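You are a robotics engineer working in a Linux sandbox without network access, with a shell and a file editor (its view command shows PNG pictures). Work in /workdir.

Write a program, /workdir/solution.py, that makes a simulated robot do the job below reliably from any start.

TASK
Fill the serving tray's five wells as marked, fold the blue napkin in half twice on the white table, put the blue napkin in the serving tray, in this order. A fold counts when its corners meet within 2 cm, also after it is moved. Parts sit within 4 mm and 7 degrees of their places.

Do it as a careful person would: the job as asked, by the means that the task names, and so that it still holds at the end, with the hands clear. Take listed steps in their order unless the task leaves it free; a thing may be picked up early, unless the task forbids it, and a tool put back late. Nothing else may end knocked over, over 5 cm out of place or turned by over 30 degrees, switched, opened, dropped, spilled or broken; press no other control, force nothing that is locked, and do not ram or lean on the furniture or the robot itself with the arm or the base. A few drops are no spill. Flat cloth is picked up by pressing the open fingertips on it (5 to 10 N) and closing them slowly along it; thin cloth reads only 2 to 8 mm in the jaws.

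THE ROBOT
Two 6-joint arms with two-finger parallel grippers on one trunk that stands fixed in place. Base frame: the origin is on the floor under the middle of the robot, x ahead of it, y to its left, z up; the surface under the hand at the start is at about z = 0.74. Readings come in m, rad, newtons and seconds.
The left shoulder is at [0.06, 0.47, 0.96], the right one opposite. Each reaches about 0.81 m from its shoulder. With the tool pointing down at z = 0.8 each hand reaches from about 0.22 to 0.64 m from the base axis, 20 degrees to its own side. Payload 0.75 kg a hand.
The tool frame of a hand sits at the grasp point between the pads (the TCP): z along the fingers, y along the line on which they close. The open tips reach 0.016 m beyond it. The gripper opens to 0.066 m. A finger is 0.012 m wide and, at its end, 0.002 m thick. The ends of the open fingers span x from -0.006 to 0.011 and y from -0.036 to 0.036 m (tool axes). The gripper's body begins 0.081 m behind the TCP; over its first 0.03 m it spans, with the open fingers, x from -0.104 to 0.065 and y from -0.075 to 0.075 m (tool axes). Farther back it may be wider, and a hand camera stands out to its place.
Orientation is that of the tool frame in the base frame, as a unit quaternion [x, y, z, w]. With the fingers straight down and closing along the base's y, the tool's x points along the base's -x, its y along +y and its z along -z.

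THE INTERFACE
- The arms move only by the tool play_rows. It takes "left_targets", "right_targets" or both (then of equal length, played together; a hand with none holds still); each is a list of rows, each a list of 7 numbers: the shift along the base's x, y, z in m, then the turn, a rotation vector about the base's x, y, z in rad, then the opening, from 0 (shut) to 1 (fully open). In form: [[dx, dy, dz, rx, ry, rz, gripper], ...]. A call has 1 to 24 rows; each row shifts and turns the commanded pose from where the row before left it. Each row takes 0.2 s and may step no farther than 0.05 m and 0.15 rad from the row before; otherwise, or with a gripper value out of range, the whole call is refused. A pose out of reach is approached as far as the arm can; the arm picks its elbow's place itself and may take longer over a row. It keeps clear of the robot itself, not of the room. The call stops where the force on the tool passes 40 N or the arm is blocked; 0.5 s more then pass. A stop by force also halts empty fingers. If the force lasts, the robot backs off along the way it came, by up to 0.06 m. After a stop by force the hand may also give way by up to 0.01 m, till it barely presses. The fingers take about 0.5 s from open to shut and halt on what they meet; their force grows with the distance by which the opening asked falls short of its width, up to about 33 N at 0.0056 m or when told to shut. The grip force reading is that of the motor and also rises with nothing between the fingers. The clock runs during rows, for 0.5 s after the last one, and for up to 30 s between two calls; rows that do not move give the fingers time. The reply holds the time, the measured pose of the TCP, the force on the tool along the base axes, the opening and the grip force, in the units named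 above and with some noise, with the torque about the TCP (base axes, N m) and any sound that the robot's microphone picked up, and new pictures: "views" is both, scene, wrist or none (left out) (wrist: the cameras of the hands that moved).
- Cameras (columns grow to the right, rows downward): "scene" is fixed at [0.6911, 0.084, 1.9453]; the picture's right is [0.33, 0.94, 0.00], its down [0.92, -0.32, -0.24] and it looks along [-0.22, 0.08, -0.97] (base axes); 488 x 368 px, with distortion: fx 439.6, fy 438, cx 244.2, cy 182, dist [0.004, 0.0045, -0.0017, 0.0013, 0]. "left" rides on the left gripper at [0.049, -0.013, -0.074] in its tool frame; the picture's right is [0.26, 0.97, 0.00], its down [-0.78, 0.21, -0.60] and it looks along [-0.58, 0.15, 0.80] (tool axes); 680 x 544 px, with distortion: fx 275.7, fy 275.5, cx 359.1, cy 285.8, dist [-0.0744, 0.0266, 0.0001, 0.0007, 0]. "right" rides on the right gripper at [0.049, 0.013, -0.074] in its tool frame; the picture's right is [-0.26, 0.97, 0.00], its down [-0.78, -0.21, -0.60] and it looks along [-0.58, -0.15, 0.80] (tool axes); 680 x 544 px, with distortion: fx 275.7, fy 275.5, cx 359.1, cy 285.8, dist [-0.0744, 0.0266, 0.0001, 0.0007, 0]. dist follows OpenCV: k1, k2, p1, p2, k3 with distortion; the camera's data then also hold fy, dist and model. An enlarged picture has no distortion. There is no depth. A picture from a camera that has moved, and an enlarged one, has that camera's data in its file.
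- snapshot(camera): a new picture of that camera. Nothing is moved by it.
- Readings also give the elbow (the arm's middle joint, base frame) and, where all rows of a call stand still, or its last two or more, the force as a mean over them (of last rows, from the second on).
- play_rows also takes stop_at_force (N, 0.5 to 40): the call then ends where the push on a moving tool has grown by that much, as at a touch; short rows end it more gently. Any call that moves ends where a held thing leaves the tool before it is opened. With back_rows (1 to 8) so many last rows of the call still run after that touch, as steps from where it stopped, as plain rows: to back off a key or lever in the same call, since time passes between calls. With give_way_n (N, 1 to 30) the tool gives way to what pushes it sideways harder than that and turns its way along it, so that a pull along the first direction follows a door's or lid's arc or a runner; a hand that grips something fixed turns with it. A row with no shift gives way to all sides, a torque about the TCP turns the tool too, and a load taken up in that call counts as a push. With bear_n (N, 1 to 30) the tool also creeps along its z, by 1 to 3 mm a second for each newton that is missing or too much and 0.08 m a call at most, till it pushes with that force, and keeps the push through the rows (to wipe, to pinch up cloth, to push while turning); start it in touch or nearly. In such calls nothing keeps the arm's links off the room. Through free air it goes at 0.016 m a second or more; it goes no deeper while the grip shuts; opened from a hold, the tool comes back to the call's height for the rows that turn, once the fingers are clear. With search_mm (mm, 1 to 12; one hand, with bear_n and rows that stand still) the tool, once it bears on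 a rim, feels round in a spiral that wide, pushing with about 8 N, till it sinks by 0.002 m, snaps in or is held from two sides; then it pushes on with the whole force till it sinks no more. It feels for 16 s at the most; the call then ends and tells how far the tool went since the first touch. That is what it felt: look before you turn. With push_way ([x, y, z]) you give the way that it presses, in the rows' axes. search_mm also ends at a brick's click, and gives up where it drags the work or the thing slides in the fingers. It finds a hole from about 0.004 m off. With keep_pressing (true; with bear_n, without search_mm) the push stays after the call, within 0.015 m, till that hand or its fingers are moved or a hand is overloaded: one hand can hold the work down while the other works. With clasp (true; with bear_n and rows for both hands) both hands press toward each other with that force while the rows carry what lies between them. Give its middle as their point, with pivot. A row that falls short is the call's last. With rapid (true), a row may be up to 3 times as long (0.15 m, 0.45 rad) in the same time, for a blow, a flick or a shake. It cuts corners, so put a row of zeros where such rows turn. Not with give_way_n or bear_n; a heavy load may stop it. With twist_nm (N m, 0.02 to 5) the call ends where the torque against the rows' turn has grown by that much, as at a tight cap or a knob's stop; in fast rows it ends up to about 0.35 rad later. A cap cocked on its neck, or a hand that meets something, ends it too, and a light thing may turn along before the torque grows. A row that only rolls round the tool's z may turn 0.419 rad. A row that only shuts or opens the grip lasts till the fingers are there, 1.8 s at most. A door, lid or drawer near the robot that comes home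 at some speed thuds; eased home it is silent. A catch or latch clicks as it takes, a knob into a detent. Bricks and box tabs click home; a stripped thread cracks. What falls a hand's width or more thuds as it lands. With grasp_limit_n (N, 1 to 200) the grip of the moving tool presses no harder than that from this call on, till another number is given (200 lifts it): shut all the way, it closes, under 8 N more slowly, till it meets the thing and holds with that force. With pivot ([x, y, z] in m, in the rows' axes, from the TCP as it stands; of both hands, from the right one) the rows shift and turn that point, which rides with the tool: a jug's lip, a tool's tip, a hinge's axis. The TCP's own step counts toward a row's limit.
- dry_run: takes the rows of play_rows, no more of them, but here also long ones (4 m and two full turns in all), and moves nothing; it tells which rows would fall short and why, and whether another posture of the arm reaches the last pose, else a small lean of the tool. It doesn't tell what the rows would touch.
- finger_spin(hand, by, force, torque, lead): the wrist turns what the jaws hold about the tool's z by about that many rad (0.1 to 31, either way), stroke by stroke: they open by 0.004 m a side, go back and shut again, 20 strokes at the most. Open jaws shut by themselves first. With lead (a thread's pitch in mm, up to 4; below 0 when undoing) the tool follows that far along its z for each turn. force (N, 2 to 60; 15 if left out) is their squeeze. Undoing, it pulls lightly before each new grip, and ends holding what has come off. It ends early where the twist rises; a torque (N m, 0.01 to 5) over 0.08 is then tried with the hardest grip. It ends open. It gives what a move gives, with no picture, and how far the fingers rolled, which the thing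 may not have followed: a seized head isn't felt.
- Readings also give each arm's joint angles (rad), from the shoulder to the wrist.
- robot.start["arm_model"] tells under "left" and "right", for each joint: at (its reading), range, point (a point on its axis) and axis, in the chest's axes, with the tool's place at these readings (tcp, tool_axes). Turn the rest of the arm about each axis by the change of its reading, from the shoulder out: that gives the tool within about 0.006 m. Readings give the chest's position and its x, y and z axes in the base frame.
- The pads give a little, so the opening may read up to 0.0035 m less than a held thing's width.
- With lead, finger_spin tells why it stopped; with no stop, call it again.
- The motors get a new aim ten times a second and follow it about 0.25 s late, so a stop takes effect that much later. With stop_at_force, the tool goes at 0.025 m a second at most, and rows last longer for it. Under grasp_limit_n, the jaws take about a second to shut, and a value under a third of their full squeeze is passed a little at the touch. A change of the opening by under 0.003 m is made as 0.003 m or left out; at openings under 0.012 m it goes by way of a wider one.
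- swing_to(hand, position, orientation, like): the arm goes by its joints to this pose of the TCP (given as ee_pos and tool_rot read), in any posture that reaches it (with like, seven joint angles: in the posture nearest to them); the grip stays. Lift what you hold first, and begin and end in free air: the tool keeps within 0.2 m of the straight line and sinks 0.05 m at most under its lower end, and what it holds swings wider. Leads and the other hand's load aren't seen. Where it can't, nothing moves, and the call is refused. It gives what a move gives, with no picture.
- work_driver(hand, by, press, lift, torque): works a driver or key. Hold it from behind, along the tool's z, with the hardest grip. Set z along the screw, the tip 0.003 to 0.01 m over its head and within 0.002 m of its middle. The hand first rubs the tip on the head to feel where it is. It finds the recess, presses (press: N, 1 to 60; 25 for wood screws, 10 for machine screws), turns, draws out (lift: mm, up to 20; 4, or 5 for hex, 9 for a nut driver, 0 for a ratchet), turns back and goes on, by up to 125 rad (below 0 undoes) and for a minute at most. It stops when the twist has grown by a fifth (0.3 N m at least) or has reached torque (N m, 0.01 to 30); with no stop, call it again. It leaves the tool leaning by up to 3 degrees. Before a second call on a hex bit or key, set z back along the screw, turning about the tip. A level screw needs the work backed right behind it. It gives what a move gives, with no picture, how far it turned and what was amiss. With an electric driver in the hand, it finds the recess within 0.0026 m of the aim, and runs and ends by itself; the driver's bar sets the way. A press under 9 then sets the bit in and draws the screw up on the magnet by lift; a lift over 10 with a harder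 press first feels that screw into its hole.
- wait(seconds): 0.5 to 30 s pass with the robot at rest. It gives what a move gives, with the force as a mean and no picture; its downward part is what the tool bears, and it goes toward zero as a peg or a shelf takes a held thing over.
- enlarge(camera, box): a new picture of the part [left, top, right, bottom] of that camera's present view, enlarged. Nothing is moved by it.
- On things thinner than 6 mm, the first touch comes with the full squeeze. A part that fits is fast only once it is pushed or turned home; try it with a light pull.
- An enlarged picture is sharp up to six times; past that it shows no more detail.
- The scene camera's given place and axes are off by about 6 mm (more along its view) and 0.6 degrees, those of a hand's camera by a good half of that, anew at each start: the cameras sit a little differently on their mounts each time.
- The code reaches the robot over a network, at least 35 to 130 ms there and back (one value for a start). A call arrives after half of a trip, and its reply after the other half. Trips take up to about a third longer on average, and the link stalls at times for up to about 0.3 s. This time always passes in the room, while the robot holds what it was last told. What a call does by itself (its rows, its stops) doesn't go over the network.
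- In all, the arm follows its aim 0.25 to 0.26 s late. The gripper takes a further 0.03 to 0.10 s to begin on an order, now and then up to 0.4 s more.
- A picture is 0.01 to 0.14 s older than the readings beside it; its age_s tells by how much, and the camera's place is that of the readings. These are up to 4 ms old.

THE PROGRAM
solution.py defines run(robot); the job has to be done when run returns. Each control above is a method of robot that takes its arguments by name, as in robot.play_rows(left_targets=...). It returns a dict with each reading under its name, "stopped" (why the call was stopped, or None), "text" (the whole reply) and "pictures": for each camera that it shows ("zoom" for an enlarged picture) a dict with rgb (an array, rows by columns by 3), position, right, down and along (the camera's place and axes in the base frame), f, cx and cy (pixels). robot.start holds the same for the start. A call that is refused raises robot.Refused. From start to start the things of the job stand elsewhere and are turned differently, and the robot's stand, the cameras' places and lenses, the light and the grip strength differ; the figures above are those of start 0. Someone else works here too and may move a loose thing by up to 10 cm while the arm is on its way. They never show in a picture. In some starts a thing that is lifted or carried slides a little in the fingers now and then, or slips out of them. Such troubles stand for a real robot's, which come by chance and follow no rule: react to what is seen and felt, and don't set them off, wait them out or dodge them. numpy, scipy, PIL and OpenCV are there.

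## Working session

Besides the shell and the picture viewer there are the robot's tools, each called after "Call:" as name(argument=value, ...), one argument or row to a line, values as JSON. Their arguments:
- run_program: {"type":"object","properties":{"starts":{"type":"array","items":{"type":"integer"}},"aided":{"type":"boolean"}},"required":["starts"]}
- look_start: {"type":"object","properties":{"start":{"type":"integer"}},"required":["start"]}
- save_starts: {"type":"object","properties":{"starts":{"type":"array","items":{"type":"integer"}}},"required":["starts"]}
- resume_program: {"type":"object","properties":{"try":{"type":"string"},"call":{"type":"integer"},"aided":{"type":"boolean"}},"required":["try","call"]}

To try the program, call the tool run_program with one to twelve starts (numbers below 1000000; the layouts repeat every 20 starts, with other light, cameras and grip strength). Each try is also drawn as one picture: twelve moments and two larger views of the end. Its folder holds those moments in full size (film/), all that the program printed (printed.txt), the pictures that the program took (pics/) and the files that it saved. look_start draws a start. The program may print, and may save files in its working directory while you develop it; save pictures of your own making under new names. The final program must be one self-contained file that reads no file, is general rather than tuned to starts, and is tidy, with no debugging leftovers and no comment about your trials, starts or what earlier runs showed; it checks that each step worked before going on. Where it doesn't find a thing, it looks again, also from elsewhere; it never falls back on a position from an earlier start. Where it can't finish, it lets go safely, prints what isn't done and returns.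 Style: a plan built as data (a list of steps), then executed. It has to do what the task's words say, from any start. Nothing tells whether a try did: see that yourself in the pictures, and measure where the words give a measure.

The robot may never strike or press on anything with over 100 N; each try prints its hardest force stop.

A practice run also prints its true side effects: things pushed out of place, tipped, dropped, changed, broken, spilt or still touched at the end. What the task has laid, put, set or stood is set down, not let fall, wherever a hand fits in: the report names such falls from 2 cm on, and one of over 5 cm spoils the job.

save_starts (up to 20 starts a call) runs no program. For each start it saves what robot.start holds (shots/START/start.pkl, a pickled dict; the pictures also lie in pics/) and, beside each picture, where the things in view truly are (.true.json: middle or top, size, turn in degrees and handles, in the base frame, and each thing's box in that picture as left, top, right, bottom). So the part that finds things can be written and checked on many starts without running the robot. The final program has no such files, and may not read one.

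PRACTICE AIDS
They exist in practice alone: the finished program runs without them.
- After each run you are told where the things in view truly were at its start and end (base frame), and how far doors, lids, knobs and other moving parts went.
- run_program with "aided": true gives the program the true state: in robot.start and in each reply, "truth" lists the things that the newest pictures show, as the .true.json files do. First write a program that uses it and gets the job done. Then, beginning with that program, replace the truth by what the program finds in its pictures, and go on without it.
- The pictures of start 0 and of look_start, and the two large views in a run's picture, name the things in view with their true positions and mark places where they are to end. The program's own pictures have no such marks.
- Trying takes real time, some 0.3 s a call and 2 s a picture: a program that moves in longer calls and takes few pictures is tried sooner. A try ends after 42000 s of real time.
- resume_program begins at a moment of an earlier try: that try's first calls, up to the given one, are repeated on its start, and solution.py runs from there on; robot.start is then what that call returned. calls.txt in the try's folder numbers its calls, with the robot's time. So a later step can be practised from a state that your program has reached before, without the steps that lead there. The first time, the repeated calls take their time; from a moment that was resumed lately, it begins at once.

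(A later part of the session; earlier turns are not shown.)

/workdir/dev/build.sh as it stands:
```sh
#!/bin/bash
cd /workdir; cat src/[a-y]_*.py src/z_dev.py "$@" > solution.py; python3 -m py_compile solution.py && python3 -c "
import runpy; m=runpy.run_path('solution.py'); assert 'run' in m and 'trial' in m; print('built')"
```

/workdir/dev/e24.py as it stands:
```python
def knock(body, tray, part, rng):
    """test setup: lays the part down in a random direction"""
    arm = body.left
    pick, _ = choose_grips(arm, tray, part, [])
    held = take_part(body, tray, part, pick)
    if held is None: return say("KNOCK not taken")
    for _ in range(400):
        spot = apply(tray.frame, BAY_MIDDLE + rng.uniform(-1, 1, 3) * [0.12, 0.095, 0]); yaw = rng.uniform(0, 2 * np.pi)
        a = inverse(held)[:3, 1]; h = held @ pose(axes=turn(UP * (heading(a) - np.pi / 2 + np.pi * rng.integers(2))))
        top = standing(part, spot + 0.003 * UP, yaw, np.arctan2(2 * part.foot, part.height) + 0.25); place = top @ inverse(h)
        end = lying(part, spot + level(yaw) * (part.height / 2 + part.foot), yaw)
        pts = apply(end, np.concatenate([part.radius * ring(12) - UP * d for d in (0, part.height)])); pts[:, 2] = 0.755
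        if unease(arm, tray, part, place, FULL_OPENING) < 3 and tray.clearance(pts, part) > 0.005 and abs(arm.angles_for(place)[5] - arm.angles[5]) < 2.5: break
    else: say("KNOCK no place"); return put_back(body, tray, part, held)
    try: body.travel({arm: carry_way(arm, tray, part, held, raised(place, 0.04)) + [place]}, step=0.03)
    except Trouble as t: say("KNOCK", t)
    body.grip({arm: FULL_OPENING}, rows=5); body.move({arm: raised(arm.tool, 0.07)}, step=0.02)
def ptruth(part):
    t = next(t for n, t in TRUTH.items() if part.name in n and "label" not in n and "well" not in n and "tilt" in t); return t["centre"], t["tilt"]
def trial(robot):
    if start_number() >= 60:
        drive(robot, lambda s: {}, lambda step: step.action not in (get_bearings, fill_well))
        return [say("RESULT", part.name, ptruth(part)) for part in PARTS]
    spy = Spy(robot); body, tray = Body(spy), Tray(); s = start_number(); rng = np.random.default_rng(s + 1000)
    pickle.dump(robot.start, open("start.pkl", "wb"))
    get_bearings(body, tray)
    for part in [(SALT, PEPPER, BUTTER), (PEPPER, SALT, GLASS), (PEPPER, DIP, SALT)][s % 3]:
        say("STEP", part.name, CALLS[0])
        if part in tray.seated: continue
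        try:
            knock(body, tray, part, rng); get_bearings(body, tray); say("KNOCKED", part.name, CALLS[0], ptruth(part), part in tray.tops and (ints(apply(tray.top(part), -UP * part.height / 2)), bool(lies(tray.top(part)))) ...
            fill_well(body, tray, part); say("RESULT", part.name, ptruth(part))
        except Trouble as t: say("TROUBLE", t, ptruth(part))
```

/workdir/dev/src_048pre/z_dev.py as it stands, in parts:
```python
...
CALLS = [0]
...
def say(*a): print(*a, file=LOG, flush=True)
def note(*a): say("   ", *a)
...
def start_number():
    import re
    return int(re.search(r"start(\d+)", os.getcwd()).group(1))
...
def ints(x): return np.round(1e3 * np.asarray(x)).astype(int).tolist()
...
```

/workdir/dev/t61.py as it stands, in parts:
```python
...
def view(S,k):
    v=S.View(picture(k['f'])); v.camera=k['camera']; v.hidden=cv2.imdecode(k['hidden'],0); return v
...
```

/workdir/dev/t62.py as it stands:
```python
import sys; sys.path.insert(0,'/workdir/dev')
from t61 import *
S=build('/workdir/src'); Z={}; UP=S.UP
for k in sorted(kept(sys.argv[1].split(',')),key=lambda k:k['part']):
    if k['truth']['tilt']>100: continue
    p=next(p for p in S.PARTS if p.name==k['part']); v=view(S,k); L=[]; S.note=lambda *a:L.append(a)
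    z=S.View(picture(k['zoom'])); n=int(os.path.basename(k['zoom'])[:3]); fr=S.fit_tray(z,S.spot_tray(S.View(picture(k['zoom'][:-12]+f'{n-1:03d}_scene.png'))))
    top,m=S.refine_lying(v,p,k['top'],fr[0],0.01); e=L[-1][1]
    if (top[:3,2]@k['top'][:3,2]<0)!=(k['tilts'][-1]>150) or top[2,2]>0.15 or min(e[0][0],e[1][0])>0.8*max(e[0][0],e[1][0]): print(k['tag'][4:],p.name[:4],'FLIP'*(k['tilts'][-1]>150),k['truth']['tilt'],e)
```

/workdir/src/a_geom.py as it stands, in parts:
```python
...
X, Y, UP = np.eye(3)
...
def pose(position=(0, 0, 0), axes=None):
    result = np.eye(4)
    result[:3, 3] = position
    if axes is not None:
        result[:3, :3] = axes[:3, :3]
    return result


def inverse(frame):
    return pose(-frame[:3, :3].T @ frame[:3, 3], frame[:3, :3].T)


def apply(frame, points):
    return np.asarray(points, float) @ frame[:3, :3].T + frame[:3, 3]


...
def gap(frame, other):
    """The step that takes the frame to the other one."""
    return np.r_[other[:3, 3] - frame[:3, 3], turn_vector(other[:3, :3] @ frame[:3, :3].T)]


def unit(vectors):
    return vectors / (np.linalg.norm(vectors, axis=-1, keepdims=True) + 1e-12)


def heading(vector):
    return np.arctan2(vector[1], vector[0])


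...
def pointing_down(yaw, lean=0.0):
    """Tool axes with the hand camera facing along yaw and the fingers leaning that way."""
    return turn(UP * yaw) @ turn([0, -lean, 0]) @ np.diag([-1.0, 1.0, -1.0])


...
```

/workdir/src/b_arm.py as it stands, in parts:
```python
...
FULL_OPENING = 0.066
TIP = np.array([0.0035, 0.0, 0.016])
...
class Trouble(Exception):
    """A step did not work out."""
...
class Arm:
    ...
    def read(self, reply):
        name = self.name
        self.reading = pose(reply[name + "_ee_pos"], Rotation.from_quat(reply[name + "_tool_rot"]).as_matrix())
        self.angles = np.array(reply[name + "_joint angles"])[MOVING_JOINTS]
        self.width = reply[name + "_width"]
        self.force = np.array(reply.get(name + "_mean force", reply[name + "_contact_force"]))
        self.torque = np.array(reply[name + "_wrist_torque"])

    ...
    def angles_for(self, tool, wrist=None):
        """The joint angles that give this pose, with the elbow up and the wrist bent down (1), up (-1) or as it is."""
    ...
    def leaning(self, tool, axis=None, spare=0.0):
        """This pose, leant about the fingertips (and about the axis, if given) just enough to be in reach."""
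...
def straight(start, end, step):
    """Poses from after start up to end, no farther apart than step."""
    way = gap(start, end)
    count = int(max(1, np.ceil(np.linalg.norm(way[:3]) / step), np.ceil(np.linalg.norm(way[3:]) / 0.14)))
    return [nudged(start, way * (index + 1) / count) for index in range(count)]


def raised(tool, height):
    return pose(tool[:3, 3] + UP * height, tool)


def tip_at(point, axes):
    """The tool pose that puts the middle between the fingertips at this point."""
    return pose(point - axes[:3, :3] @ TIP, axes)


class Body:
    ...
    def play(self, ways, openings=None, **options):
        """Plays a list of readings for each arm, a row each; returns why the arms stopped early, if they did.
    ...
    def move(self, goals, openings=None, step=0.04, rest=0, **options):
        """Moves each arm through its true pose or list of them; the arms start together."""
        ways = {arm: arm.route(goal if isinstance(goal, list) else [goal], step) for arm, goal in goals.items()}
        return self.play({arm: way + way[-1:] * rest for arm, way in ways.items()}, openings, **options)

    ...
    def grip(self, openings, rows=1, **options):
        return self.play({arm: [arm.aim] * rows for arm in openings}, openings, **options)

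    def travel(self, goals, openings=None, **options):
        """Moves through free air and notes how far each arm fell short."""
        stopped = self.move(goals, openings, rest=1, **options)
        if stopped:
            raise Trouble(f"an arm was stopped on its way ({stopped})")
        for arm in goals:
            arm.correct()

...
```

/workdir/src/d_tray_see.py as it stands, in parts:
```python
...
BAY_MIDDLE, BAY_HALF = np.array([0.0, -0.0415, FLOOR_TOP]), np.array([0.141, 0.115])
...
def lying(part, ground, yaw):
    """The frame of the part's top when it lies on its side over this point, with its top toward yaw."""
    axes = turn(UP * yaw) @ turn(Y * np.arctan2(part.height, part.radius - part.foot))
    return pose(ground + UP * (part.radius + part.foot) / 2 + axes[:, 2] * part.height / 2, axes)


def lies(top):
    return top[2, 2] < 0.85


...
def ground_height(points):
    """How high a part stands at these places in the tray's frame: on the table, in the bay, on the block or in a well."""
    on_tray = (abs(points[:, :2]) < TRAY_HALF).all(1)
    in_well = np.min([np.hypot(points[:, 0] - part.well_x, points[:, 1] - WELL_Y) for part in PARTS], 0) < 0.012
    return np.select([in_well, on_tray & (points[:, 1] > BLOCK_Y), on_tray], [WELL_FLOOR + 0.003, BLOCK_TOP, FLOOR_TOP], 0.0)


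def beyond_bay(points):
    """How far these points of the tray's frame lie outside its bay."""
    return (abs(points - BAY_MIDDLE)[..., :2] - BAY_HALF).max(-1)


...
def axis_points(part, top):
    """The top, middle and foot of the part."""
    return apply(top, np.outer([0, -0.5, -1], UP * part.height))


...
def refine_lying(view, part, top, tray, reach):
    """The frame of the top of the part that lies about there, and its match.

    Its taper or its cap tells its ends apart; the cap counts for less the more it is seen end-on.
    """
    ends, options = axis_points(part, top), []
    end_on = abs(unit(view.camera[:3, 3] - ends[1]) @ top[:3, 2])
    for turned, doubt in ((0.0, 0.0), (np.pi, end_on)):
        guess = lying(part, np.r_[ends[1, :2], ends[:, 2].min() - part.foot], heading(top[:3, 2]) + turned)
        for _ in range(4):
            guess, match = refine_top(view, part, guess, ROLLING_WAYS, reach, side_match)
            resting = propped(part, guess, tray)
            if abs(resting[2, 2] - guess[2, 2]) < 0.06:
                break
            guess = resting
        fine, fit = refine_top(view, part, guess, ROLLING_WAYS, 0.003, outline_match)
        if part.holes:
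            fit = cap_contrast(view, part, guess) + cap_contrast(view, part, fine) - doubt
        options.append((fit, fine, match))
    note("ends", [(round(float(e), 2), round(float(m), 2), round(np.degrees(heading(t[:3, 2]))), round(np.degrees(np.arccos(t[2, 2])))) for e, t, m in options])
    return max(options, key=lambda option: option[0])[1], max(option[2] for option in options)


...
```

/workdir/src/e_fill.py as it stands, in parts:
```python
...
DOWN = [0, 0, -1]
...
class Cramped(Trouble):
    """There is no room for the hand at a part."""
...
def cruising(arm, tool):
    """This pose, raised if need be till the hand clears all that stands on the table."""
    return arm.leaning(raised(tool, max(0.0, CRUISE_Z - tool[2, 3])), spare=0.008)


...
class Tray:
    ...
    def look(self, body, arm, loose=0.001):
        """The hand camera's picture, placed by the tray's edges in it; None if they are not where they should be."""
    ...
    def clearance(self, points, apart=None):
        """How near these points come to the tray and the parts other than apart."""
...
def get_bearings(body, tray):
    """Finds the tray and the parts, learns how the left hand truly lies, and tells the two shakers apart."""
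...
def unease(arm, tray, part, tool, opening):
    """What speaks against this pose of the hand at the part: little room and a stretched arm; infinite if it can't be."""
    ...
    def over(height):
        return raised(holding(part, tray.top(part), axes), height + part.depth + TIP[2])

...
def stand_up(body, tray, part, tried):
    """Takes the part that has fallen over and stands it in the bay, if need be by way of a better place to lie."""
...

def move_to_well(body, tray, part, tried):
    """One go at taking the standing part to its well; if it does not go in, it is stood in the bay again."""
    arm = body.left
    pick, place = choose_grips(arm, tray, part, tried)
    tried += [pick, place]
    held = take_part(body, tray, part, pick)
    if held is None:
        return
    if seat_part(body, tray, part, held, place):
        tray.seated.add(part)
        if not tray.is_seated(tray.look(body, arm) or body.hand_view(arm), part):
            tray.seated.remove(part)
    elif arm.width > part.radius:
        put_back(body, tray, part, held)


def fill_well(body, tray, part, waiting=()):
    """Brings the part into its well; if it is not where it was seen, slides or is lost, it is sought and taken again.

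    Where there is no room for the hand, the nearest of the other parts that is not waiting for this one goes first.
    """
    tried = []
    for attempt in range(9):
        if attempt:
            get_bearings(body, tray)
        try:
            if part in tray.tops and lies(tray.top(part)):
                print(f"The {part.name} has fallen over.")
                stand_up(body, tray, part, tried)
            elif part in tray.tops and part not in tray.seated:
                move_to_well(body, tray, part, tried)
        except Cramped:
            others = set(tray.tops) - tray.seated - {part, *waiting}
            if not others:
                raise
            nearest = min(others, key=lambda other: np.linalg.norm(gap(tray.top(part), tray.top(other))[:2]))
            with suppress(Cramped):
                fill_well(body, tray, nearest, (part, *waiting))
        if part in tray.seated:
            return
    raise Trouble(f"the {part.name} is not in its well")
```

View /workdir/dev/t.png

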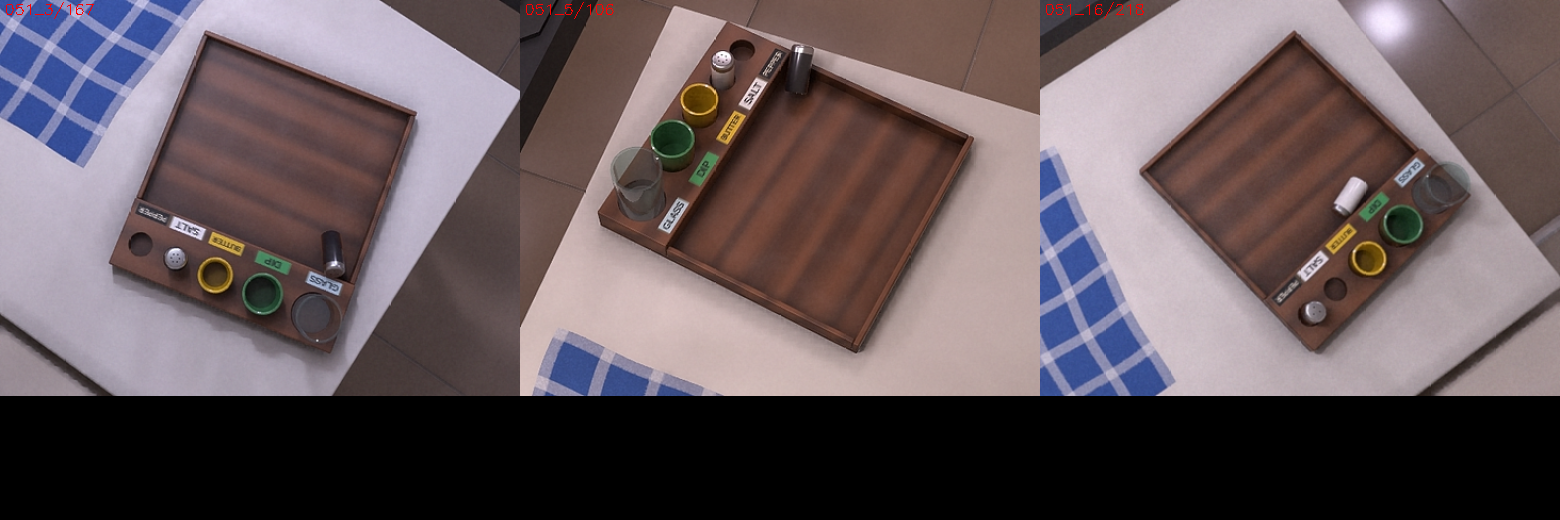

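```bash
cd /workdir && cat src/b_arm.py
```

```text
# ---------------------------------------------------------------- the arms

FULL_OPENING = 0.066
TIP = np.array([0.0035, 0.0, 0.016])
FINGER_OUTLINE = np.array([[0.01593, 0.01748, -0.02], [0.00856, 0.0005, 0.01757],
                           [-0.00134, 0.00007, 0.01647], [-0.02433, 0.00638, -0.048]])
FINGER_LOOK = (1.0, 0.9, 0.9, 0.0)
MOVING_JOINTS = [0, 1, 3, 4, 5, 6]
LONGEST_SPAN = 0.586


class Trouble(Exception):
    """A step did not work out."""


def finger_outlines(width):
    return [(FINGER_OUTLINE + [0, width / 2, 0]) * [1, side, 1] for side in (-1, 1)]


def finger_edges(width):
    edges = Edges()
    for outline in finger_outlines(width):
        for index, count in enumerate((14, 5, 20)):
            ends = outline[index:index + 2]
            edges += Edges.line(*(ends if outline[0, 1] > 0 else ends[::-1]), FINGER_LOOK, count)
    return edges


class Arm:
    """One arm: its kinematics, and what the pictures have shown of how its tool truly lies.

    The error of the readings is put down to offsets of the six joints, of the tool on the wrist, and of the whole arm
    in the scene camera's frame. Each fitted hand picture refines these offsets.
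    """

    SPREAD = np.r_[0.012, 0.012, 0.015, 0.03, 0.025, 0.04, [0.001] * 3, 0.004, 0.004, 0.01, 0.015, 0.015, 0.002, 0.012]
    UNEXPLAINED = np.r_[[0.001] * 3, [0.003] * 3]

    def __init__(self, name, start):
        self.name, self.hand = name, 1 if name == "right" else -1
        model = start["arm_model"][name]
        chest = pose(start["chest position"], np.array(start["chest axes"]).T)
        self.joint_points = apply(chest, np.array(model["point"])[MOVING_JOINTS])
        self.joint_axes = unit(np.array(model["axis"])[MOVING_JOINTS] @ chest[:3, :3].T)
        self.rest_angles = np.array(model["at"])[MOVING_JOINTS]
        self.limits = np.array(model["range"])[MOVING_JOINTS]
        self.rest_tool = chest @ pose(model["tcp"], Rotation.from_matrix(np.array(model["tool_axes"]).T).as_matrix())
        self.shoulder = self.joint_points[1]
        self.wrist = apply(inverse(self.rest_tool), self.joint_points[4])
        self.offsets = np.zeros(len(self.SPREAD))
        self.covariance = np.diag(self.SPREAD ** 2)
        self.extra = np.zeros(6)
        self.read(start)
        self.senses = np.zeros(6)
        self.restart(nudged(self.reading, 0.85 * self.lead(self.angles)))
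        self.opening = min(self.width, FULL_OPENING)
        self.mount = inverse(self.reading) @ View(start["pictures"][name]).camera
        self.mount_share = 0.5

    def read(self, reply):
        name = self.name
        self.reading = pose(reply[name + "_ee_pos"], Rotation.from_quat(reply[name + "_tool_rot"]).as_matrix())
        self.angles = np.array(reply[name + "_joint angles"])[MOVING_JOINTS]
        self.width = reply[name + "_width"]
        self.force = np.array(reply.get(name + "_mean force", reply[name + "_contact_force"]))
        self.torque = np.array(reply[name + "_wrist_torque"])

    def restart(self, command):
        """Takes note that the robot holds this command and has come to rest."""
        self.command, self.aim, self.trim = command, self.reading, np.zeros(6)

    def correct(self):
        """Takes what the arm has fallen short of its aim as something to make up for in the next short moves."""
        self.trim, self.aim = self.trim + gap(self.reading, self.aim), self.reading

    def lead(self, angles):
        """How far the command has to be ahead of the reading to make up for weight and for the joints' friction."""
        tool, slopes = self.kinematics(angles)
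        lever = -slopes[2] - np.cross(slopes[3:].T, tool[:3, :3] @ self.wrist)[:, 2]
        sag = [0, 3.02 * lever[1] - 0.23, 0.98 * lever[2] + 0.21, 0, 0.04 - 2.24 * slopes[2, 4], 0]
        slack = np.array([0.25, 0.03 + 1.46 * lever[1], 0.47, 0.12, 0.08, 0.32])
        return slopes @ np.radians(0.9 * slack * self.senses - sag)

    def rows(self, plan, plain):
        """The rows of play_rows for a list of readings with their openings, and the command after each of them.

        Plain rows keep the lead as it is. A row that moves the fingers gets a small shift, or it would wait for them.
        """
        rows, commands, aim, angles, opening = [], [self.command], self.aim, self.angles_for(self.aim), self.opening
        for reading, width in plan:
            if plain:
                command = nudged(reading, gap(self.aim, self.command))
            else:
                before, angles = angles, self.angles_for(reading)
                self.senses = np.clip(self.senses + wrap(angles - before) / 0.001, -1, 1)
                self.trim *= np.exp(-np.linalg.norm(gap(aim, reading)[:3]) / 0.1)
                command = nudged(reading, self.lead(angles) + self.trim)
            step = gap(commands[-1], command)
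            if len(plan) > 2 and width != opening and np.linalg.norm(step[:2]) < 0.00095:
                step[:2] += unit(reading[:2, 0]) * np.copysign(0.001, step[:2] @ reading[:2, 0])
            step /= max(1.0, np.linalg.norm(step[:3]) / 0.0495, np.linalg.norm(step[3:]) / 0.148)
            rows.append([*step.tolist(), float(np.clip(width / FULL_OPENING, 0, 1))])
            commands.append(nudged(commands[-1], step))
            aim, opening = reading, width
        return rows, commands[1:]

    def kinematics(self, angles):
        """The tool's pose at these joint angles, and how it moves with each of them."""
        frame, axes, points = np.eye(4), [], []
        for axis, point, change in zip(self.joint_axes, self.joint_points, angles - self.rest_angles):
            axes.append(frame[:3, :3] @ axis)
            points.append(apply(frame, point))
            rotation = cv2.Rodrigues(axis * change)[0]
            frame = frame @ pose(point - rotation @ point, rotation)
        tool = frame @ self.rest_tool
        return tool, np.r_[np.cross(axes, tool[:3, 3] - points).T, np.transpose(axes)]

    def angles_for(self, tool, wrist=None):
        """The joint angles that give this pose, with the elbow up and the wrist bent down (1), up (-1) or as it is."""
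        reach = apply(tool, self.wrist) - self.shoulder
        rest_reach = self.joint_points[4] - self.shoulder
        swing = wrap(heading(reach) - heading(rest_reach)) * self.joint_axes[0, 2]
        angles = np.r_[self.rest_angles[0] + swing, 0.3, 1.6, 0.0, 1.2, 0.0]
        angles[5] = turn_vector(tool[:3, :3] @ self.kinematics(angles)[0][:3, :3].T) @ self.kinematics(angles)[1][3:, 5]
        for _ in range(14):
            reached, slopes = self.kinematics(angles)
            step = np.linalg.solve(slopes.T @ slopes + 1e-5 * np.eye(6), slopes.T @ gap(reached, tool))
            angles = angles + step / max(1.0, 2.5 * abs(step).max())
            if abs(step).max() < 2e-4:
                break
        if angles[4] * (wrist or self.angles[4]) < 0:
            angles[3:] = angles[3:] * [1, -1, 1] + [np.pi, 0, np.pi]
        return np.r_[angles[:3], wrap(angles[3:])]

    def bring(self, angles, joints, point, target):
        """Changes these three of the angles till the point, given in the tool's frame, is at the target."""
        for _ in range(5):
            tool, slopes = self.kinematics(angles)
            moves = slopes[:3, joints] + np.cross(slopes[3:, joints].T, tool[:3, :3] @ point).T
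            angles[joints] += np.linalg.solve(moves.T @ moves + 1e-5 * np.eye(3), moves.T @ (target - apply(tool, point)))
        return self.kinematics(angles)[0]

    def wrist_way(self, angles, wrist_angles, tips):
        """Readings that take the fingertips through these points while the wrist's joints turn evenly to these angles."""
        angles, way = angles.copy(), []
        for tip, wrist in zip(tips, np.linspace(angles[3:], wrist_angles, len(tips) + 1)[1:]):
            angles[3:] = wrist
            way.append(self.bring(angles, [0, 1, 2], TIP, tip))
        return way

    def way_between(self, start, end, step):
        """Poses on the straight way from after start up to end; a wide turn goes the way round that the wrist allows."""
        way, angles = [start], [self.angles_for(tool) for tool in (start, end)]
        stages = int(abs(angles[1][5] - angles[0][5]) // 1.8) * 2
        for share in np.arange(1, stages) / max(stages, 1):
            turned = self.kinematics(angles[0] + share * (angles[1] - angles[0]))[0]
            way += straight(way[-1], pose(between(start, end, share)[:3, 3], turned), step)
        return way[1:] + straight(way[-1], end, step)

    def route(self, tools, step):
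        """Readings that lead through these true poses."""
        way = [self.aim]
        for tool in tools:
            way += self.way_between(way[-1], self.reading_for(tool), step)
        return way[1:]

    def span(self, tool):
        """How far the arm is stretched; a wrist below the shoulder counts for more, as the shoulder nears its stop."""
        reach = apply(tool, self.wrist) - self.shoulder - self.shift
        return np.linalg.norm(reach) + 0.28 * max(0.0, -reach[2])

    @property
    def shift(self):
        """Where the base's origin lies by the scene camera's reckoning."""
        return self.offsets[12:15]

    def bearing(self, point):
        return heading(point - self.shoulder)

    def reaches(self, tool, spare=0.0):
        if self.span(tool) > LONGEST_SPAN - spare:
            return False
        angles = self.angles_for(self.reading_for(tool))
        return bool((angles > self.limits[:, 0] + 0.12).all() and (angles < self.limits[:, 1] - 0.12).all())

    def leaning(self, tool, axis=None, spare=0.0):
        """This pose, leant about the fingertips (and about the axis, if given) just enough to be in reach."""
        tip = apply(tool, TIP)
        axis = np.cross(UP, level(self.bearing(tip))) if axis is None else axis
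        options = [nudged(tool, np.r_[0, 0, 0, axis * angle * way], tip)
                   for angle in np.arange(0, 1.0, 0.01) for way in (1, -1)]
        fitting = [option for option in options if self.span(option) <= LONGEST_SPAN - spare]
        return fitting[0] if fitting else min(options, key=self.span)

    def effects(self, reading, angles):
        """How each of the offsets shifts and turns the tool."""
        axes = np.kron(np.eye(2), reading[:3, :3])
        about_up = np.r_[np.cross(UP, reading[:3, 3] - [0.5, 0.1, 0]), UP]
        return np.c_[self.kinematics(angles)[1], axes, np.eye(6)[:, :3], about_up]

    @property
    def tool(self):
        """Where the tool truly is."""
        return nudged(self.reading, self.effects(self.reading, self.angles) @ self.offsets + self.extra)

    @property
    def aim_tool(self):
        """Where the tool would truly be, had it reached its aim."""
        return nudged(self.tool, gap(self.reading, self.aim))

    def reading_for(self, tool, wrist=None):
        """The reading at which the tool truly has this pose."""
        error = self.effects(tool, self.angles_for(tool, wrist)) @ self.offsets + self.extra
        return nudged(tool, -error)

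    def find_mount(self, view):
        """Finds where the hand camera sits on the tool from the outline of the fingers."""
        edges = finger_edges(self.width)
        across, along = np.arange(-0.010, 0.0101, 0.0014), np.arange(-0.018, 0.0181, 0.003)
        shifts = grid(across, across, along) @ self.mount[:3, :3].T
        rough = best_camera(view, edges, self.mount, np.zeros(3), np.c_[shifts, 0 * shifts], 4)
        spread = np.r_[[0.006] * 3, [0.005] * 3]
        fit = Fit(view, lambda x: edges, lambda x: nudged(self.mount, x * spread), gap(self.mount, rough) / spread)
        if fit.share > self.mount_share and fit.count > 40:
            self.mount, self.mount_share = nudged(self.mount, fit.x * spread), fit.share

    def view(self, picture):
        """A hand picture with the camera's true pose as far as known, and the fingers marked as hiding the rest."""
        view = View(picture)
        if self.mount_share < 0.75 and self.width > 0.06:
            self.find_mount(view)
        view.camera = self.tool @ self.mount
        for back, tip, far_tip, root in finger_outlines(self.width):
            outline = np.r_[np.linspace(tip + 1.8 * (back - tip), tip, 8),
                            np.linspace(far_tip, far_tip + 1.3 * (root - far_tip), 8)]
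            pixels = view.project(outline, self.mount)
            border = view.size[0] * (tip[1] > 0)
            rest = [[pixels[-1, 0], 2 * view.size[1]], [border, 2 * view.size[1]], [border, pixels[0, 1]]]
            cv2.fillPoly(view.hidden, [np.r_[pixels, rest].astype(np.int32)], 1)
        view.hidden = cv2.dilate(view.hidden, np.ones((5, 5)))
        return view

    def take_bearings(self, view, edges_from, loose=0.0):
        """Refines the offsets from known edges in a hand picture; edges_from(eye) gives those seen from there.

        The thing with these edges may have slid by about the distance loose. Returns how it has moved, or None if
        the edges are not found.
        """
        effects = self.effects(self.reading, self.angles)
        root = np.linalg.cholesky(self.covariance)
        expected = effects @ self.offsets
        tool = nudged(self.reading, expected)
        slides = loose * np.eye(6)[:, [0, 1, 5]] * [1, 1, 3]
        steps = np.c_[effects @ root, np.diag(self.UNEXPLAINED), slides]
        camera, guess = tool @ self.mount, np.zeros(steps.shape[1])
        edges = edges_from(camera[:3, 3])
        doubt = np.linalg.norm(steps, axis=1)
        rough = camera
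        if doubt[3:].max() > 0.02 or doubt[:3].max() > 0.006:
            shifts, turns = np.arange(-0.036, 0.0361, 0.006), np.arange(-0.12, 0.121, 0.03)
            rough = best_camera(view, edges, camera, tool[:3, 3], grid(shifts, shifts, [0], [0], [0], turns), 5)
        if doubt[3:].max() > 0.012 or doubt[:3].max() > 0.003:
            shifts, turns = np.array([-0.005, 0, 0.005]), np.arange(-0.03, 0.031, 0.015)
            rough = best_camera(view, edges, rough, tool[:3, 3], grid(shifts, shifts, shifts, turns, turns, turns), 3)
            guess = np.linalg.pinv(steps) @ gap(tool, rough @ inverse(self.mount))
        fit = Fit(view, lambda x: edges, lambda x: nudged(self.reading, expected + steps @ x) @ self.mount, guess)
        note("bearings", self.name, fit.count, round(fit.share, 2), round(np.linalg.norm(fit.x), 1), 1e3 * (steps @ fit.x), 1e3 * fit.x[-3:] * loose)
        if fit.count < 25 or fit.share < (0.3 if np.linalg.norm(fit.x) < 2 else 0.55) or np.linalg.norm(fit.x) > 6:
            return None
        size = len(self.offsets)
        self.offsets = self.offsets + root @ fit.x[:size]
        self.covariance = root @ fit.covariance[:size, :size] @ root.T + np.diag((0.01 * self.SPREAD) ** 2)
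        self.extra = self.UNEXPLAINED * fit.x[size:size + 6]
        view.camera = self.tool @ self.mount
        return nudged(np.eye(4), -slides @ fit.x[-3:], self.tool[:3, 3])


def between(start, end, share):
    return nudged(start, share * gap(start, end))


def straight(start, end, step):
    """Poses from after start up to end, no farther apart than step."""
    way = gap(start, end)
    count = int(max(1, np.ceil(np.linalg.norm(way[:3]) / step), np.ceil(np.linalg.norm(way[3:]) / 0.14)))
    return [nudged(start, way * (index + 1) / count) for index in range(count)]


def raised(tool, height):
    return pose(tool[:3, 3] + UP * height, tool)


def tip_at(point, axes):
    """The tool pose that puts the middle between the fingertips at this point."""
    return pose(point - axes[:3, :3] @ TIP, axes)


class Body:
    """The robot: moves its arms to true poses and takes its pictures."""

    def __init__(self, robot):
        self.robot = robot
        self.arms = {name: Arm(name, robot.start) for name in HANDS}
        self.left, self.right = self.arms["left"], self.arms["right"]
        self.overview = View(robot.start["pictures"]["scene"])
        self.scene_shift = np.zeros(3)
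        self.pictures = {}
        for arm in self.arms.values():
            arm.view(robot.start["pictures"][arm.name])

    def play(self, ways, openings=None, **options):
        """Plays a list of readings for each arm, a row each; returns why the arms stopped early, if they did.

        An arm's opening is one number, reached gradually, or a list with one for each row. Where an arm falls a
        little short of a row, the remaining rows are played all the same.
        """
        count = max(len(way) for way in ways.values())
        plans = {}
        for arm, way in ways.items():
            opening = (openings or {}).get(arm, arm.opening)
            widths = opening if np.ndim(opening) else np.linspace(arm.opening, opening, count + 1)[1:]
            plans[arm] = list(zip(way + way[-1:] * (count - len(way)), widths))
        done = 0
        while done < count:
            last = min(done + 24, count)
            parts = {arm: arm.rows(plan[done:last], "bear_n" in options) for arm, plan in plans.items()}
            reply = self.robot.play_rows(**{arm.name + "_targets": rows for arm, (rows, _) in parts.items()},
                                         **{key: options[key] for key in options if last == count or key != "views"})
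            short = re.search(r"out of reach.*?row (\d+)", reply["text"])
            played = int(short.group(1)) if short else last - done
            done += played
            self.pictures = reply["pictures"]
            for arm in self.arms.values():
                arm.read(reply)
            for arm, plan in plans.items():
                (arm.aim, arm.opening), arm.command = plan[done - 1], parts[arm][1][played - 1]
            trace(self, reply, plans)
            astray = max(np.linalg.norm(gap(arm.reading, arm.aim)[:3]) for arm in plans)
            for arm in plans:
                if reply["stopped"] or "bear_n" in options or f"{arm.name} hand out of" in reply["text"]:
                    arm.restart(arm.reading)
            if reply["stopped"]:
                return reply["stopped"]
            if short and astray > 0.04:
                raise Trouble("a pose is out of the arm's reach")
        return None

    def move(self, goals, openings=None, step=0.04, rest=0, **options):
        """Moves each arm through its true pose or list of them; the arms start together."""
        ways = {arm: arm.route(goal if isinstance(goal, list) else [goal], step) for arm, goal in goals.items()}
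        return self.play({arm: way + way[-1:] * rest for arm, way in ways.items()}, openings, **options)

    def glide(self, arm, tools, step, **options):
        """Moves through true poses near the straight wrist, in more rows where the joints have to turn fast."""
        coarse = [arm.aim] + arm.route(tools, step)
        changes = abs(np.diff([arm.angles_for(tool) for tool in coarse], axis=0)).max(1)
        way = [between(start, end, share) for start, end, change in zip(coarse, coarse[1:], changes)
               for share in np.linspace(0, 1, int(min(5, change // 0.22 + 1)) + 1)[1:]]
        stopped = self.play({arm: way + way[-1:]}, **options)
        arm.correct()
        return stopped

    def swing(self, arm, reading, wrist):
        """Goes by the joints to a reading, with the wrist bent down (1) or up (-1)."""
        angles = arm.angles_for(reading, wrist)
        arm.senses = np.clip(arm.senses + (angles - arm.angles) / 0.001, -1, 1)
        command = nudged(reading, arm.lead(angles))
        reply = self.robot.swing_to(hand=arm.name, position=command[:3, 3].tolist(),
                                    orientation=Rotation.from_matrix(command[:3, :3]).as_quat().tolist(),
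                                    like=np.insert(angles, 2, 0.0).tolist())
        self.pictures = {}
        arm.read(reply)
        arm.aim = reading
        trace(self, reply, [arm])
        arm.restart(arm.reading if reply["stopped"] else command)
        if reply["stopped"] or arm.angles[4] * wrist < 0:
            raise Trouble("the wrist did not turn over")

    def grip(self, openings, rows=1, **options):
        return self.play({arm: [arm.aim] * rows for arm in openings}, openings, **options)

    def travel(self, goals, openings=None, **options):
        """Moves through free air and notes how far each arm fell short."""
        stopped = self.move(goals, openings, rest=1, **options)
        if stopped:
            raise Trouble(f"an arm was stopped on its way ({stopped})")
        for arm in goals:
            arm.correct()

    def ease(self, arm, point, target, step=0.006, **options):
        """Brings a point of the tool's frame to a target near by, with the shoulder's lift and the wrist alone.

        The tool tilts a little, but no stiff joint has to turn back against its friction.
        """
        angles, start, shift = arm.angles_for(arm.aim), apply(arm.aim, point), target - apply(arm.aim_tool, point)
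        shares = np.linspace(0, 1, int(np.linalg.norm(shift) / step) + 2)[1:]
        way = [arm.bring(angles, [1, 3, 4], point, start + share * shift) for share in shares]
        stopped = self.play({arm: way + way[-1:]}, **options)
        arm.correct()
        return stopped

    def settle(self, goals, within=0.0015, tries=3):
        """Brings the arms to their true poses despite the joints' friction."""
        for _ in range(tries):
            self.travel(goals)
            goals = {arm: goal for arm, goal in goals.items() if np.linalg.norm(gap(arm.tool, goal)[:3]) > within}
            if not goals:
                break

    def hand_view(self, arm):
        """What the hand camera shows now."""
        if arm.name not in self.pictures:
            self.pictures.update(self.robot.snapshot(camera=arm.name)["pictures"])
        return arm.view(self.pictures[arm.name])

    def scene_view(self, points=None):
        """A new picture from the scene camera, enlarged round the points if there are any."""
        if points is None:
            view = View(self.robot.snapshot(camera="scene")["pictures"]["scene"])
        else:
            pixels = self.overview.project(points)
            low = np.clip(pixels.min(0), 0, self.overview.size - 20)
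            high = np.clip(pixels.max(0), low + 20, self.overview.size)
            view = View(self.robot.enlarge(camera="scene", box=[int(v) for v in (*low, *high)])["pictures"]["zoom"])
        view.camera[:3, 3] += self.scene_shift
        return view
```

```bash
cd /workdir && python3 - <<'E'
p='src/d_tray_see.py'; s=open(p).read()
old=s[s.index('    ends, options = axis_points(part, top), []'):s.index('        for _ in range(4):\n            guess, match = refine_top')]
new='''    ends, options = axis_points(part, top), []
    reversed_top = lying(part, np.r_[ends[1, :2], ends[:, 2].min() - part.foot], heading(-top[:3, 2]))
    for guess, doubt in ((top, 0.0), (reversed_top, abs(unit(view.camera[:3, 3] - ends[1]) @ top[:3, 2]))):
'''
open(p,'w').write(s.replace(old,new))
p='src/e_fill.py'; s=open(p).read()
s=s.replace('''def move_to_well(body''','''def rake(body, tray, part):
    """Presses the fingertips astride the lying part and draws it away from the tray's edges, into the open."""
    arm, top, opening = body.left, tray.top(part), max(0.014, 1.1 * part.radius)
    middle = axis_points(part, top)[1]
    inward = unit((apply(tray.frame, BAY_MIDDLE) - middle) * [1, 1, 0])
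    shift = inward * (0.055 if ground_height(apply(inverse(tray.frame), axis_points(part, top)))[2] else -0.03)
    tools = [arm.leaning(tip_at(middle + UP * (part.radius + 0.012), pointing_down(heading(way * top[:3, 2]))), spare=0.02)
             for way in (1, -1)]
    tool = min(tools, key=lambda tool: unease(arm, tray, part, tool, opening) + 0.1 * abs(arm.angles_for(tool)[5]))
    body.travel({arm: [cruising(arm, arm.tool), cruising(arm, tool), raised(tool, 0.03)]}, {arm: opening}, views="wrist")
    tray.look(body, arm)
    body.travel({arm: tool})
    body.grip({arm: opening}, rows=10, bear_n=2, push_way=DOWN, views="wrist"); note("rake", ints(apply(arm.tool, TIP) - middle), ints(shift))
    body.play({arm: straight(arm.aim, pose(shift) @ arm.aim, 0.005)}, bear_n=2, push_way=DOWN, views="wrist")
    body.move({arm: raised(arm.tool, 0.06)}, step=0.02)


def move_to_well(body''')
old=s[s.index('def fill_well'):]
new='''def make_room(body, tray, part, waiting):
    """Seats the nearest other part that is not waiting for this one; with none left, draws this one into the open."""
    others = set(tray.tops) - tray.seated - {part, *waiting}
    if others:
        nearest = min(others, key=lambda other: np.linalg.norm(gap(tray.top(part), tray.top(other))[:2]))
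        with suppress(Cramped):
            fill_well(body, tray, nearest, (part, *waiting))
    elif lies(tray.top(part)):
        rake(body, tray, part)
    else:
        raise Cramped(f"there is no room to hold the {part.name}")


def fill_well(body, tray, part, waiting=()):
    """Brings the part into its well; if it is not where it was seen, slides or is lost, it is sought and taken again."""
    tried = []
    for attempt in range(12):
        if attempt:
            get_bearings(body, tray)
        try:
            if part in tray.tops and lies(tray.top(part)):
                print(f"The {part.name} has fallen over.")
                stand_up(body, tray, part, tried)
            elif part in tray.tops and part not in tray.seated:
                move_to_well(body, tray, part, tried)
        except Cramped:
            make_room(body, tray, part, waiting)
        if part in tray.seated:
            return
    raise Trouble(f"the {part.name} is not in its well")
'''
s=s.replace(old,new)
open(p,'w').write(s)
E
OMP_NUM_THREADS=1 python3 dev/t62.py 051; sed -n 1,111p src/z_dev.py
```

```text
11/75 dip   87 [(0.67, 0.91, 176, 86), (0.55, 0.75, -5, 86)]
10/154 juic  88 [(0.29, 0.73, -154, 87), (0.27, 0.69, 20, 87)]
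7/152 juic  88 [(0.39, 0.53, -61, 87), (0.33, 0.54, 112, 87)]
1/19 pepp  61 [(0.16, 0.66, -121, 38), (-0.18, 0.31, 53, 90)]
1/20 pepp  61 [(0.21, 0.64, -110, 36), (-0.42, 0.38, 70, 90)]
3/87 pepp  58 [(1.5, 0.65, 34, 54), (-0.19, 0.5, -140, 90)]
3/108 pepp  58 [(1.54, 0.63, 34, 56), (-0.16, 0.49, -142, 90)]
3/125 pepp  58 [(1.51, 0.63, 34, 54), (-0.27, 0.49, -152, 90)]


# ---- development aids
import time, os, pickle
np.set_printoptions(precision=1, suppress=True, linewidth=200)
T0 = time.time()
CALLS = [0]
TRUTH = {}
LOG = open("log.txt", "w") if "runs" in os.getcwd() else None
def say(*a): print(*a, file=LOG, flush=True)
def note(*a): say("   ", *a)
def trace(body, reply, plans):
    odd = [l for l in reply["text"].split("\n") if not l.startswith(("left_", "right_", "chest", "t:")) and "joints allow" not in l]
    o = f'[{CALLS[0]}] t={reply["t"]:.1f} ({time.time()-T0:.0f})'
    for arm in plans: o += f' | {arm.name[0]} {1e3*arm.tool[:3,3]} e{1e3*gap(arm.aim,arm.reading)[:3]} F{arm.force.round()} w{1e3*arm.width:.1f}'
    say(o, *odd, reply["stopped"] or "")
class Spy:
    def __init__(s, robot):
        s._r = robot; s.start = robot.start; s.Refused = robot.Refused; s.log = [("start", {}, robot.start)]; s._see(robot.start)
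    def _see(s, r):
        seen = set()
        for t in r.get("truth") or []:
            if t["name"] not in seen: TRUTH[t["name"]] = t; seen.add(t["name"])
    def __getattr__(s, name):
        def call(**k):
            r = getattr(s._r, name)(**k); CALLS[0] += 1; s._see(r)
            if LOG: pickle.dump((name, k, {a: b for a, b in r.items() if a != "pictures"}), open("calls.pkl", "ab"))
            return r
        return call
def keep(kind, view, part, top, across=None, path="kept.pkl"):
    if LOG or path != "kept.pkl": pickle.dump(dict(kind=kind, call=CALLS[0], part=part.name, camera=view.camera.copy(), top=top, across=across, hidden=cv2.imencode(".png", view.hidden)[1], truth=next((t for n, t in TRUTH.items() if part.name in n and "label" not in n and "well" not in n and "tilt" in t), None)), open(path, "ab"))
def nap(tag=""):
    t = TRUTH.get("blue napkin")
    if t is None: return
    c = np.array(t["own_corners"]); d = lambda i, j: round(1e3 * np.linalg.norm(c[i] - c[j]))
    say("    NAPKIN", tag, (1e3 * c).round().astype(int).tolist(), t["top_z"], t["lies_open"], "d03 d12 d01 d23 d02 d13", d(0, 3), d(1, 2), d(0, 1), d(2, 3), d(0, 2), d(1, 3)); return c
def start_number():
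    import re
    return int(re.search(r"start(\d+)", os.getcwd()).group(1))
V = {}
SEEN = [np.eye(3)[:2]]
def corners(): return np.array(TRUTH["blue napkin"]["own_corners"])
def seen_corners():
    c = corners(); return np.c_[np.c_[c[:, :2], np.ones(4)] @ SEEN[0].T, c[:, 2]]
def similar(a, b):
    a, b = a @ [1, 1j], b @ [1, 1j]; k = np.vdot(a - a.mean(), b - b.mean()) / np.vdot(a - a.mean(), a - a.mean()); t = b.mean() - k * a.mean()
    return np.array([[k.real, -k.imag, t.real], [k.imag, k.real, t.imag]])
def map_truth(weave):
    if not TRUTH: return
    seen = weave.at(HALF_SIDE * np.array([-1, -1, 1, 1]), HALF_SIDE * np.array([1, -1, -1, 1]))[:, :2]
    SEEN[0] = similar(corners()[:, :2], seen)
    note("truth map residual", 1e3 * (seen_corners()[:, :2] - seen).ravel())
def ints(x): return np.round(1e3 * np.asarray(x)).astype(int).tolist()
def state(tag, arm, goal, frame):
    if not TRUTH: return
    axes = frame[:3, :3].T
    say("AT", tag, "tip off", ints(axes @ (lower_tip(arm) - goal)), "corners from goal", ints((seen_corners() - on_table(goal)) @ axes.T), "top", TRUTH["blue napkin"]["top_z"], "w", round(1e3 * arm.width, 1))
def spread(tag, frame=np.eye(4)):
    if not TRUTH: return
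    c = seen_corners(); w = np.linalg.norm(c[:, None] - c, axis=2).max()
    say("SPREAD", tag, round(1e3 * w), ints((c - on_table(c[1:3].mean(0))) @ frame[:3, :3]), "at", ints(c[1:3].mean(0)[:2]), "top", TRUTH["blue napkin"]["top_z"], TRUTH["blue napkin"]["lies_open"])
def hands(body):
    B = np.r_[HAND_BOXES, [[[-0.027, -0.06, -0.068], [0.027, 0.06, -0.04]]]]; P = np.concatenate([grid(*np.linspace(lo, hi, 5).T) for lo, hi in B]); a, b = body.left.tool, body.right.tool
    note("hands", round(1e3 * min(box_distance(apply(inverse(a) @ b, P), B), box_distance(apply(inverse(b) @ a, P), B))), ints(apply(b, TIP) - apply(a, TIP)), np.degrees(body.left.angles[3:]).round(), np.degrees(body.right.angles[3:]).round())
def run(robot):
    try: trial(robot)
    except Trouble as t: say("TROUBLE", t)
    except Exception:
        import traceback; say("CRASH", traceback.format_exc())
        if LOG is None: raise
class Keeper(pickle.Pickler):
    def persistent_id(s, o):
        if isinstance(o, Spy): return "robot"
        if isinstance(o, Part): return "part:" + o.name
        if isinstance(o, type) and globals().get(o.__name__) is o and o.__module__ == Part.__module__: return "class:" + o.__name__
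def checkpoint(path, index, body, tray, weave):
    body.overview._blurred = {}
    with open(path, "wb") as f: Keeper(f).dump((index, body, tray, weave, SEEN[0], CALLS[0], dict(TRUTH)))
def restore(path, spy):
    class Loader(pickle.Unpickler):
        def persistent_load(s, p):
            return spy if p == "robot" else next(x for x in PARTS if x.name == p[5:]) if p.startswith("part:") else globals()[p[6:]]
    index, body, tray, weave, SEEN[0], CALLS[0], truth = Loader(open(path, "rb")).load()
    TRUTH.update(truth)
    return index, body, tray, weave
def drive(robot, variant, skip=lambda step: False):
    """The whole plan, or a queued job (dev/jobs/START_*.json: run, call, V, do) from a checkpoint."""
    import glob, json
    s = start_number(); spy = Spy(robot); plan = make_plan(); first = 0; job = None
    V.update(json.load(open("/workdir/dev/V.json")))
    if robot.start["t"] > 0:
        for f in sorted(glob.glob(f"/workdir/dev/jobs/{s}_*.json")):
            try: os.rename(f, f + ".taken"); job = json.load(open(f + ".taken")); break
            except OSError: pass
        first, body, tray, weave = restore(f"/workdir/runs/{job['run']}_start{s}/ck_{job['call']}.pkl", spy)
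        plan = [step._replace(things=(weave,)) if step.things and isinstance(step.things[0], Weave) else step for step in plan]
        V.update(job["V"]); say("JOB", job)
        if job.get("do"): return globals()[job["do"]](body, tray, weave)
    else:
        if LOG: pickle.dump(robot.start, open("start.pkl", "wb"))
        body, tray, weave = Body(spy), Tray(), plan[-1].things[0]; V.update(variant(s))
    say("VARIANT", V)
    for index, step in list(enumerate(plan))[first:(job or {}).get("until")]:
        if not job and skip(step): continue
        say("STEP", step.what, CALLS[0])
        if LOG and not job: checkpoint(f"ck_{CALLS[0]}.pkl", index, body, tray, weave)
        try: step.action(body, tray, *step.things)
        except Trouble as t:
            if step.action is not fill_well: raise
            say("TROUBLE", t)
    say("DONE")Traceback (most recent call last):
  File "/workdir/dev/t62.py", line 9, in <module>
    if (top[:3,2]@k['top'][:3,2]<0)!=(k['tilts'][-1]>150) or top[2,2]>0.15 or min(e[0][0],e[1][0])>0.8*max(e[0][0],e[1][0]): print(k['tag'][4:],p.name[:4],'FLIP'*(k['tilts'][-1]>150),k['truth']['tilt'],e)
                                      ~~~~~~~~~~^^^^
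IndexError: list index out of range
```

```bash
cd /workdir && python3 - <<'E'
s=open('dev/e24.py').read()
s=s.replace("and tray.clearance(pts, part) > 0.005 and","and (tray.clearance(pts, part) > 0.005 if start_number() < 20 else -0.006 < beyond_bay(apply(inverse(tray.frame), pts)).max() < 0.012 and beyond_bay(apply(inverse(tray.frame), spot)) < -0.015 and min(np.linalg.norm((pts - tray.top(o)[:3, 3])[:, :2], axis=1).min() - o.radius for o in tray.tops if o != part) > 0.005) and")
s=s.replace("range(400)","range(3000)")
s=s.replace("        if unease(arm, tray, part, place, FULL_OPENING) < 3 and (tray","        if (tray").replace("and abs(arm.angles_for(place)[5]","and unease(arm, tray, part, place, FULL_OPENING) < 3 and abs(arm.angles_for(place)[5]")
s=s.replace("            fill_well(body, tray, part); say","""            if 20 <= s < 40 and part in tray.tops and lies(tray.top(part)): rake(body, tray, part); get_bearings(body, tray); say("RAKED", part.name, CALLS[0], ptruth(part))
            fill_well(body, tray, part); say""")
open('dev/e24.py','w').write(s)
E
dev/build.sh dev/e24.py
```

```text
built
```

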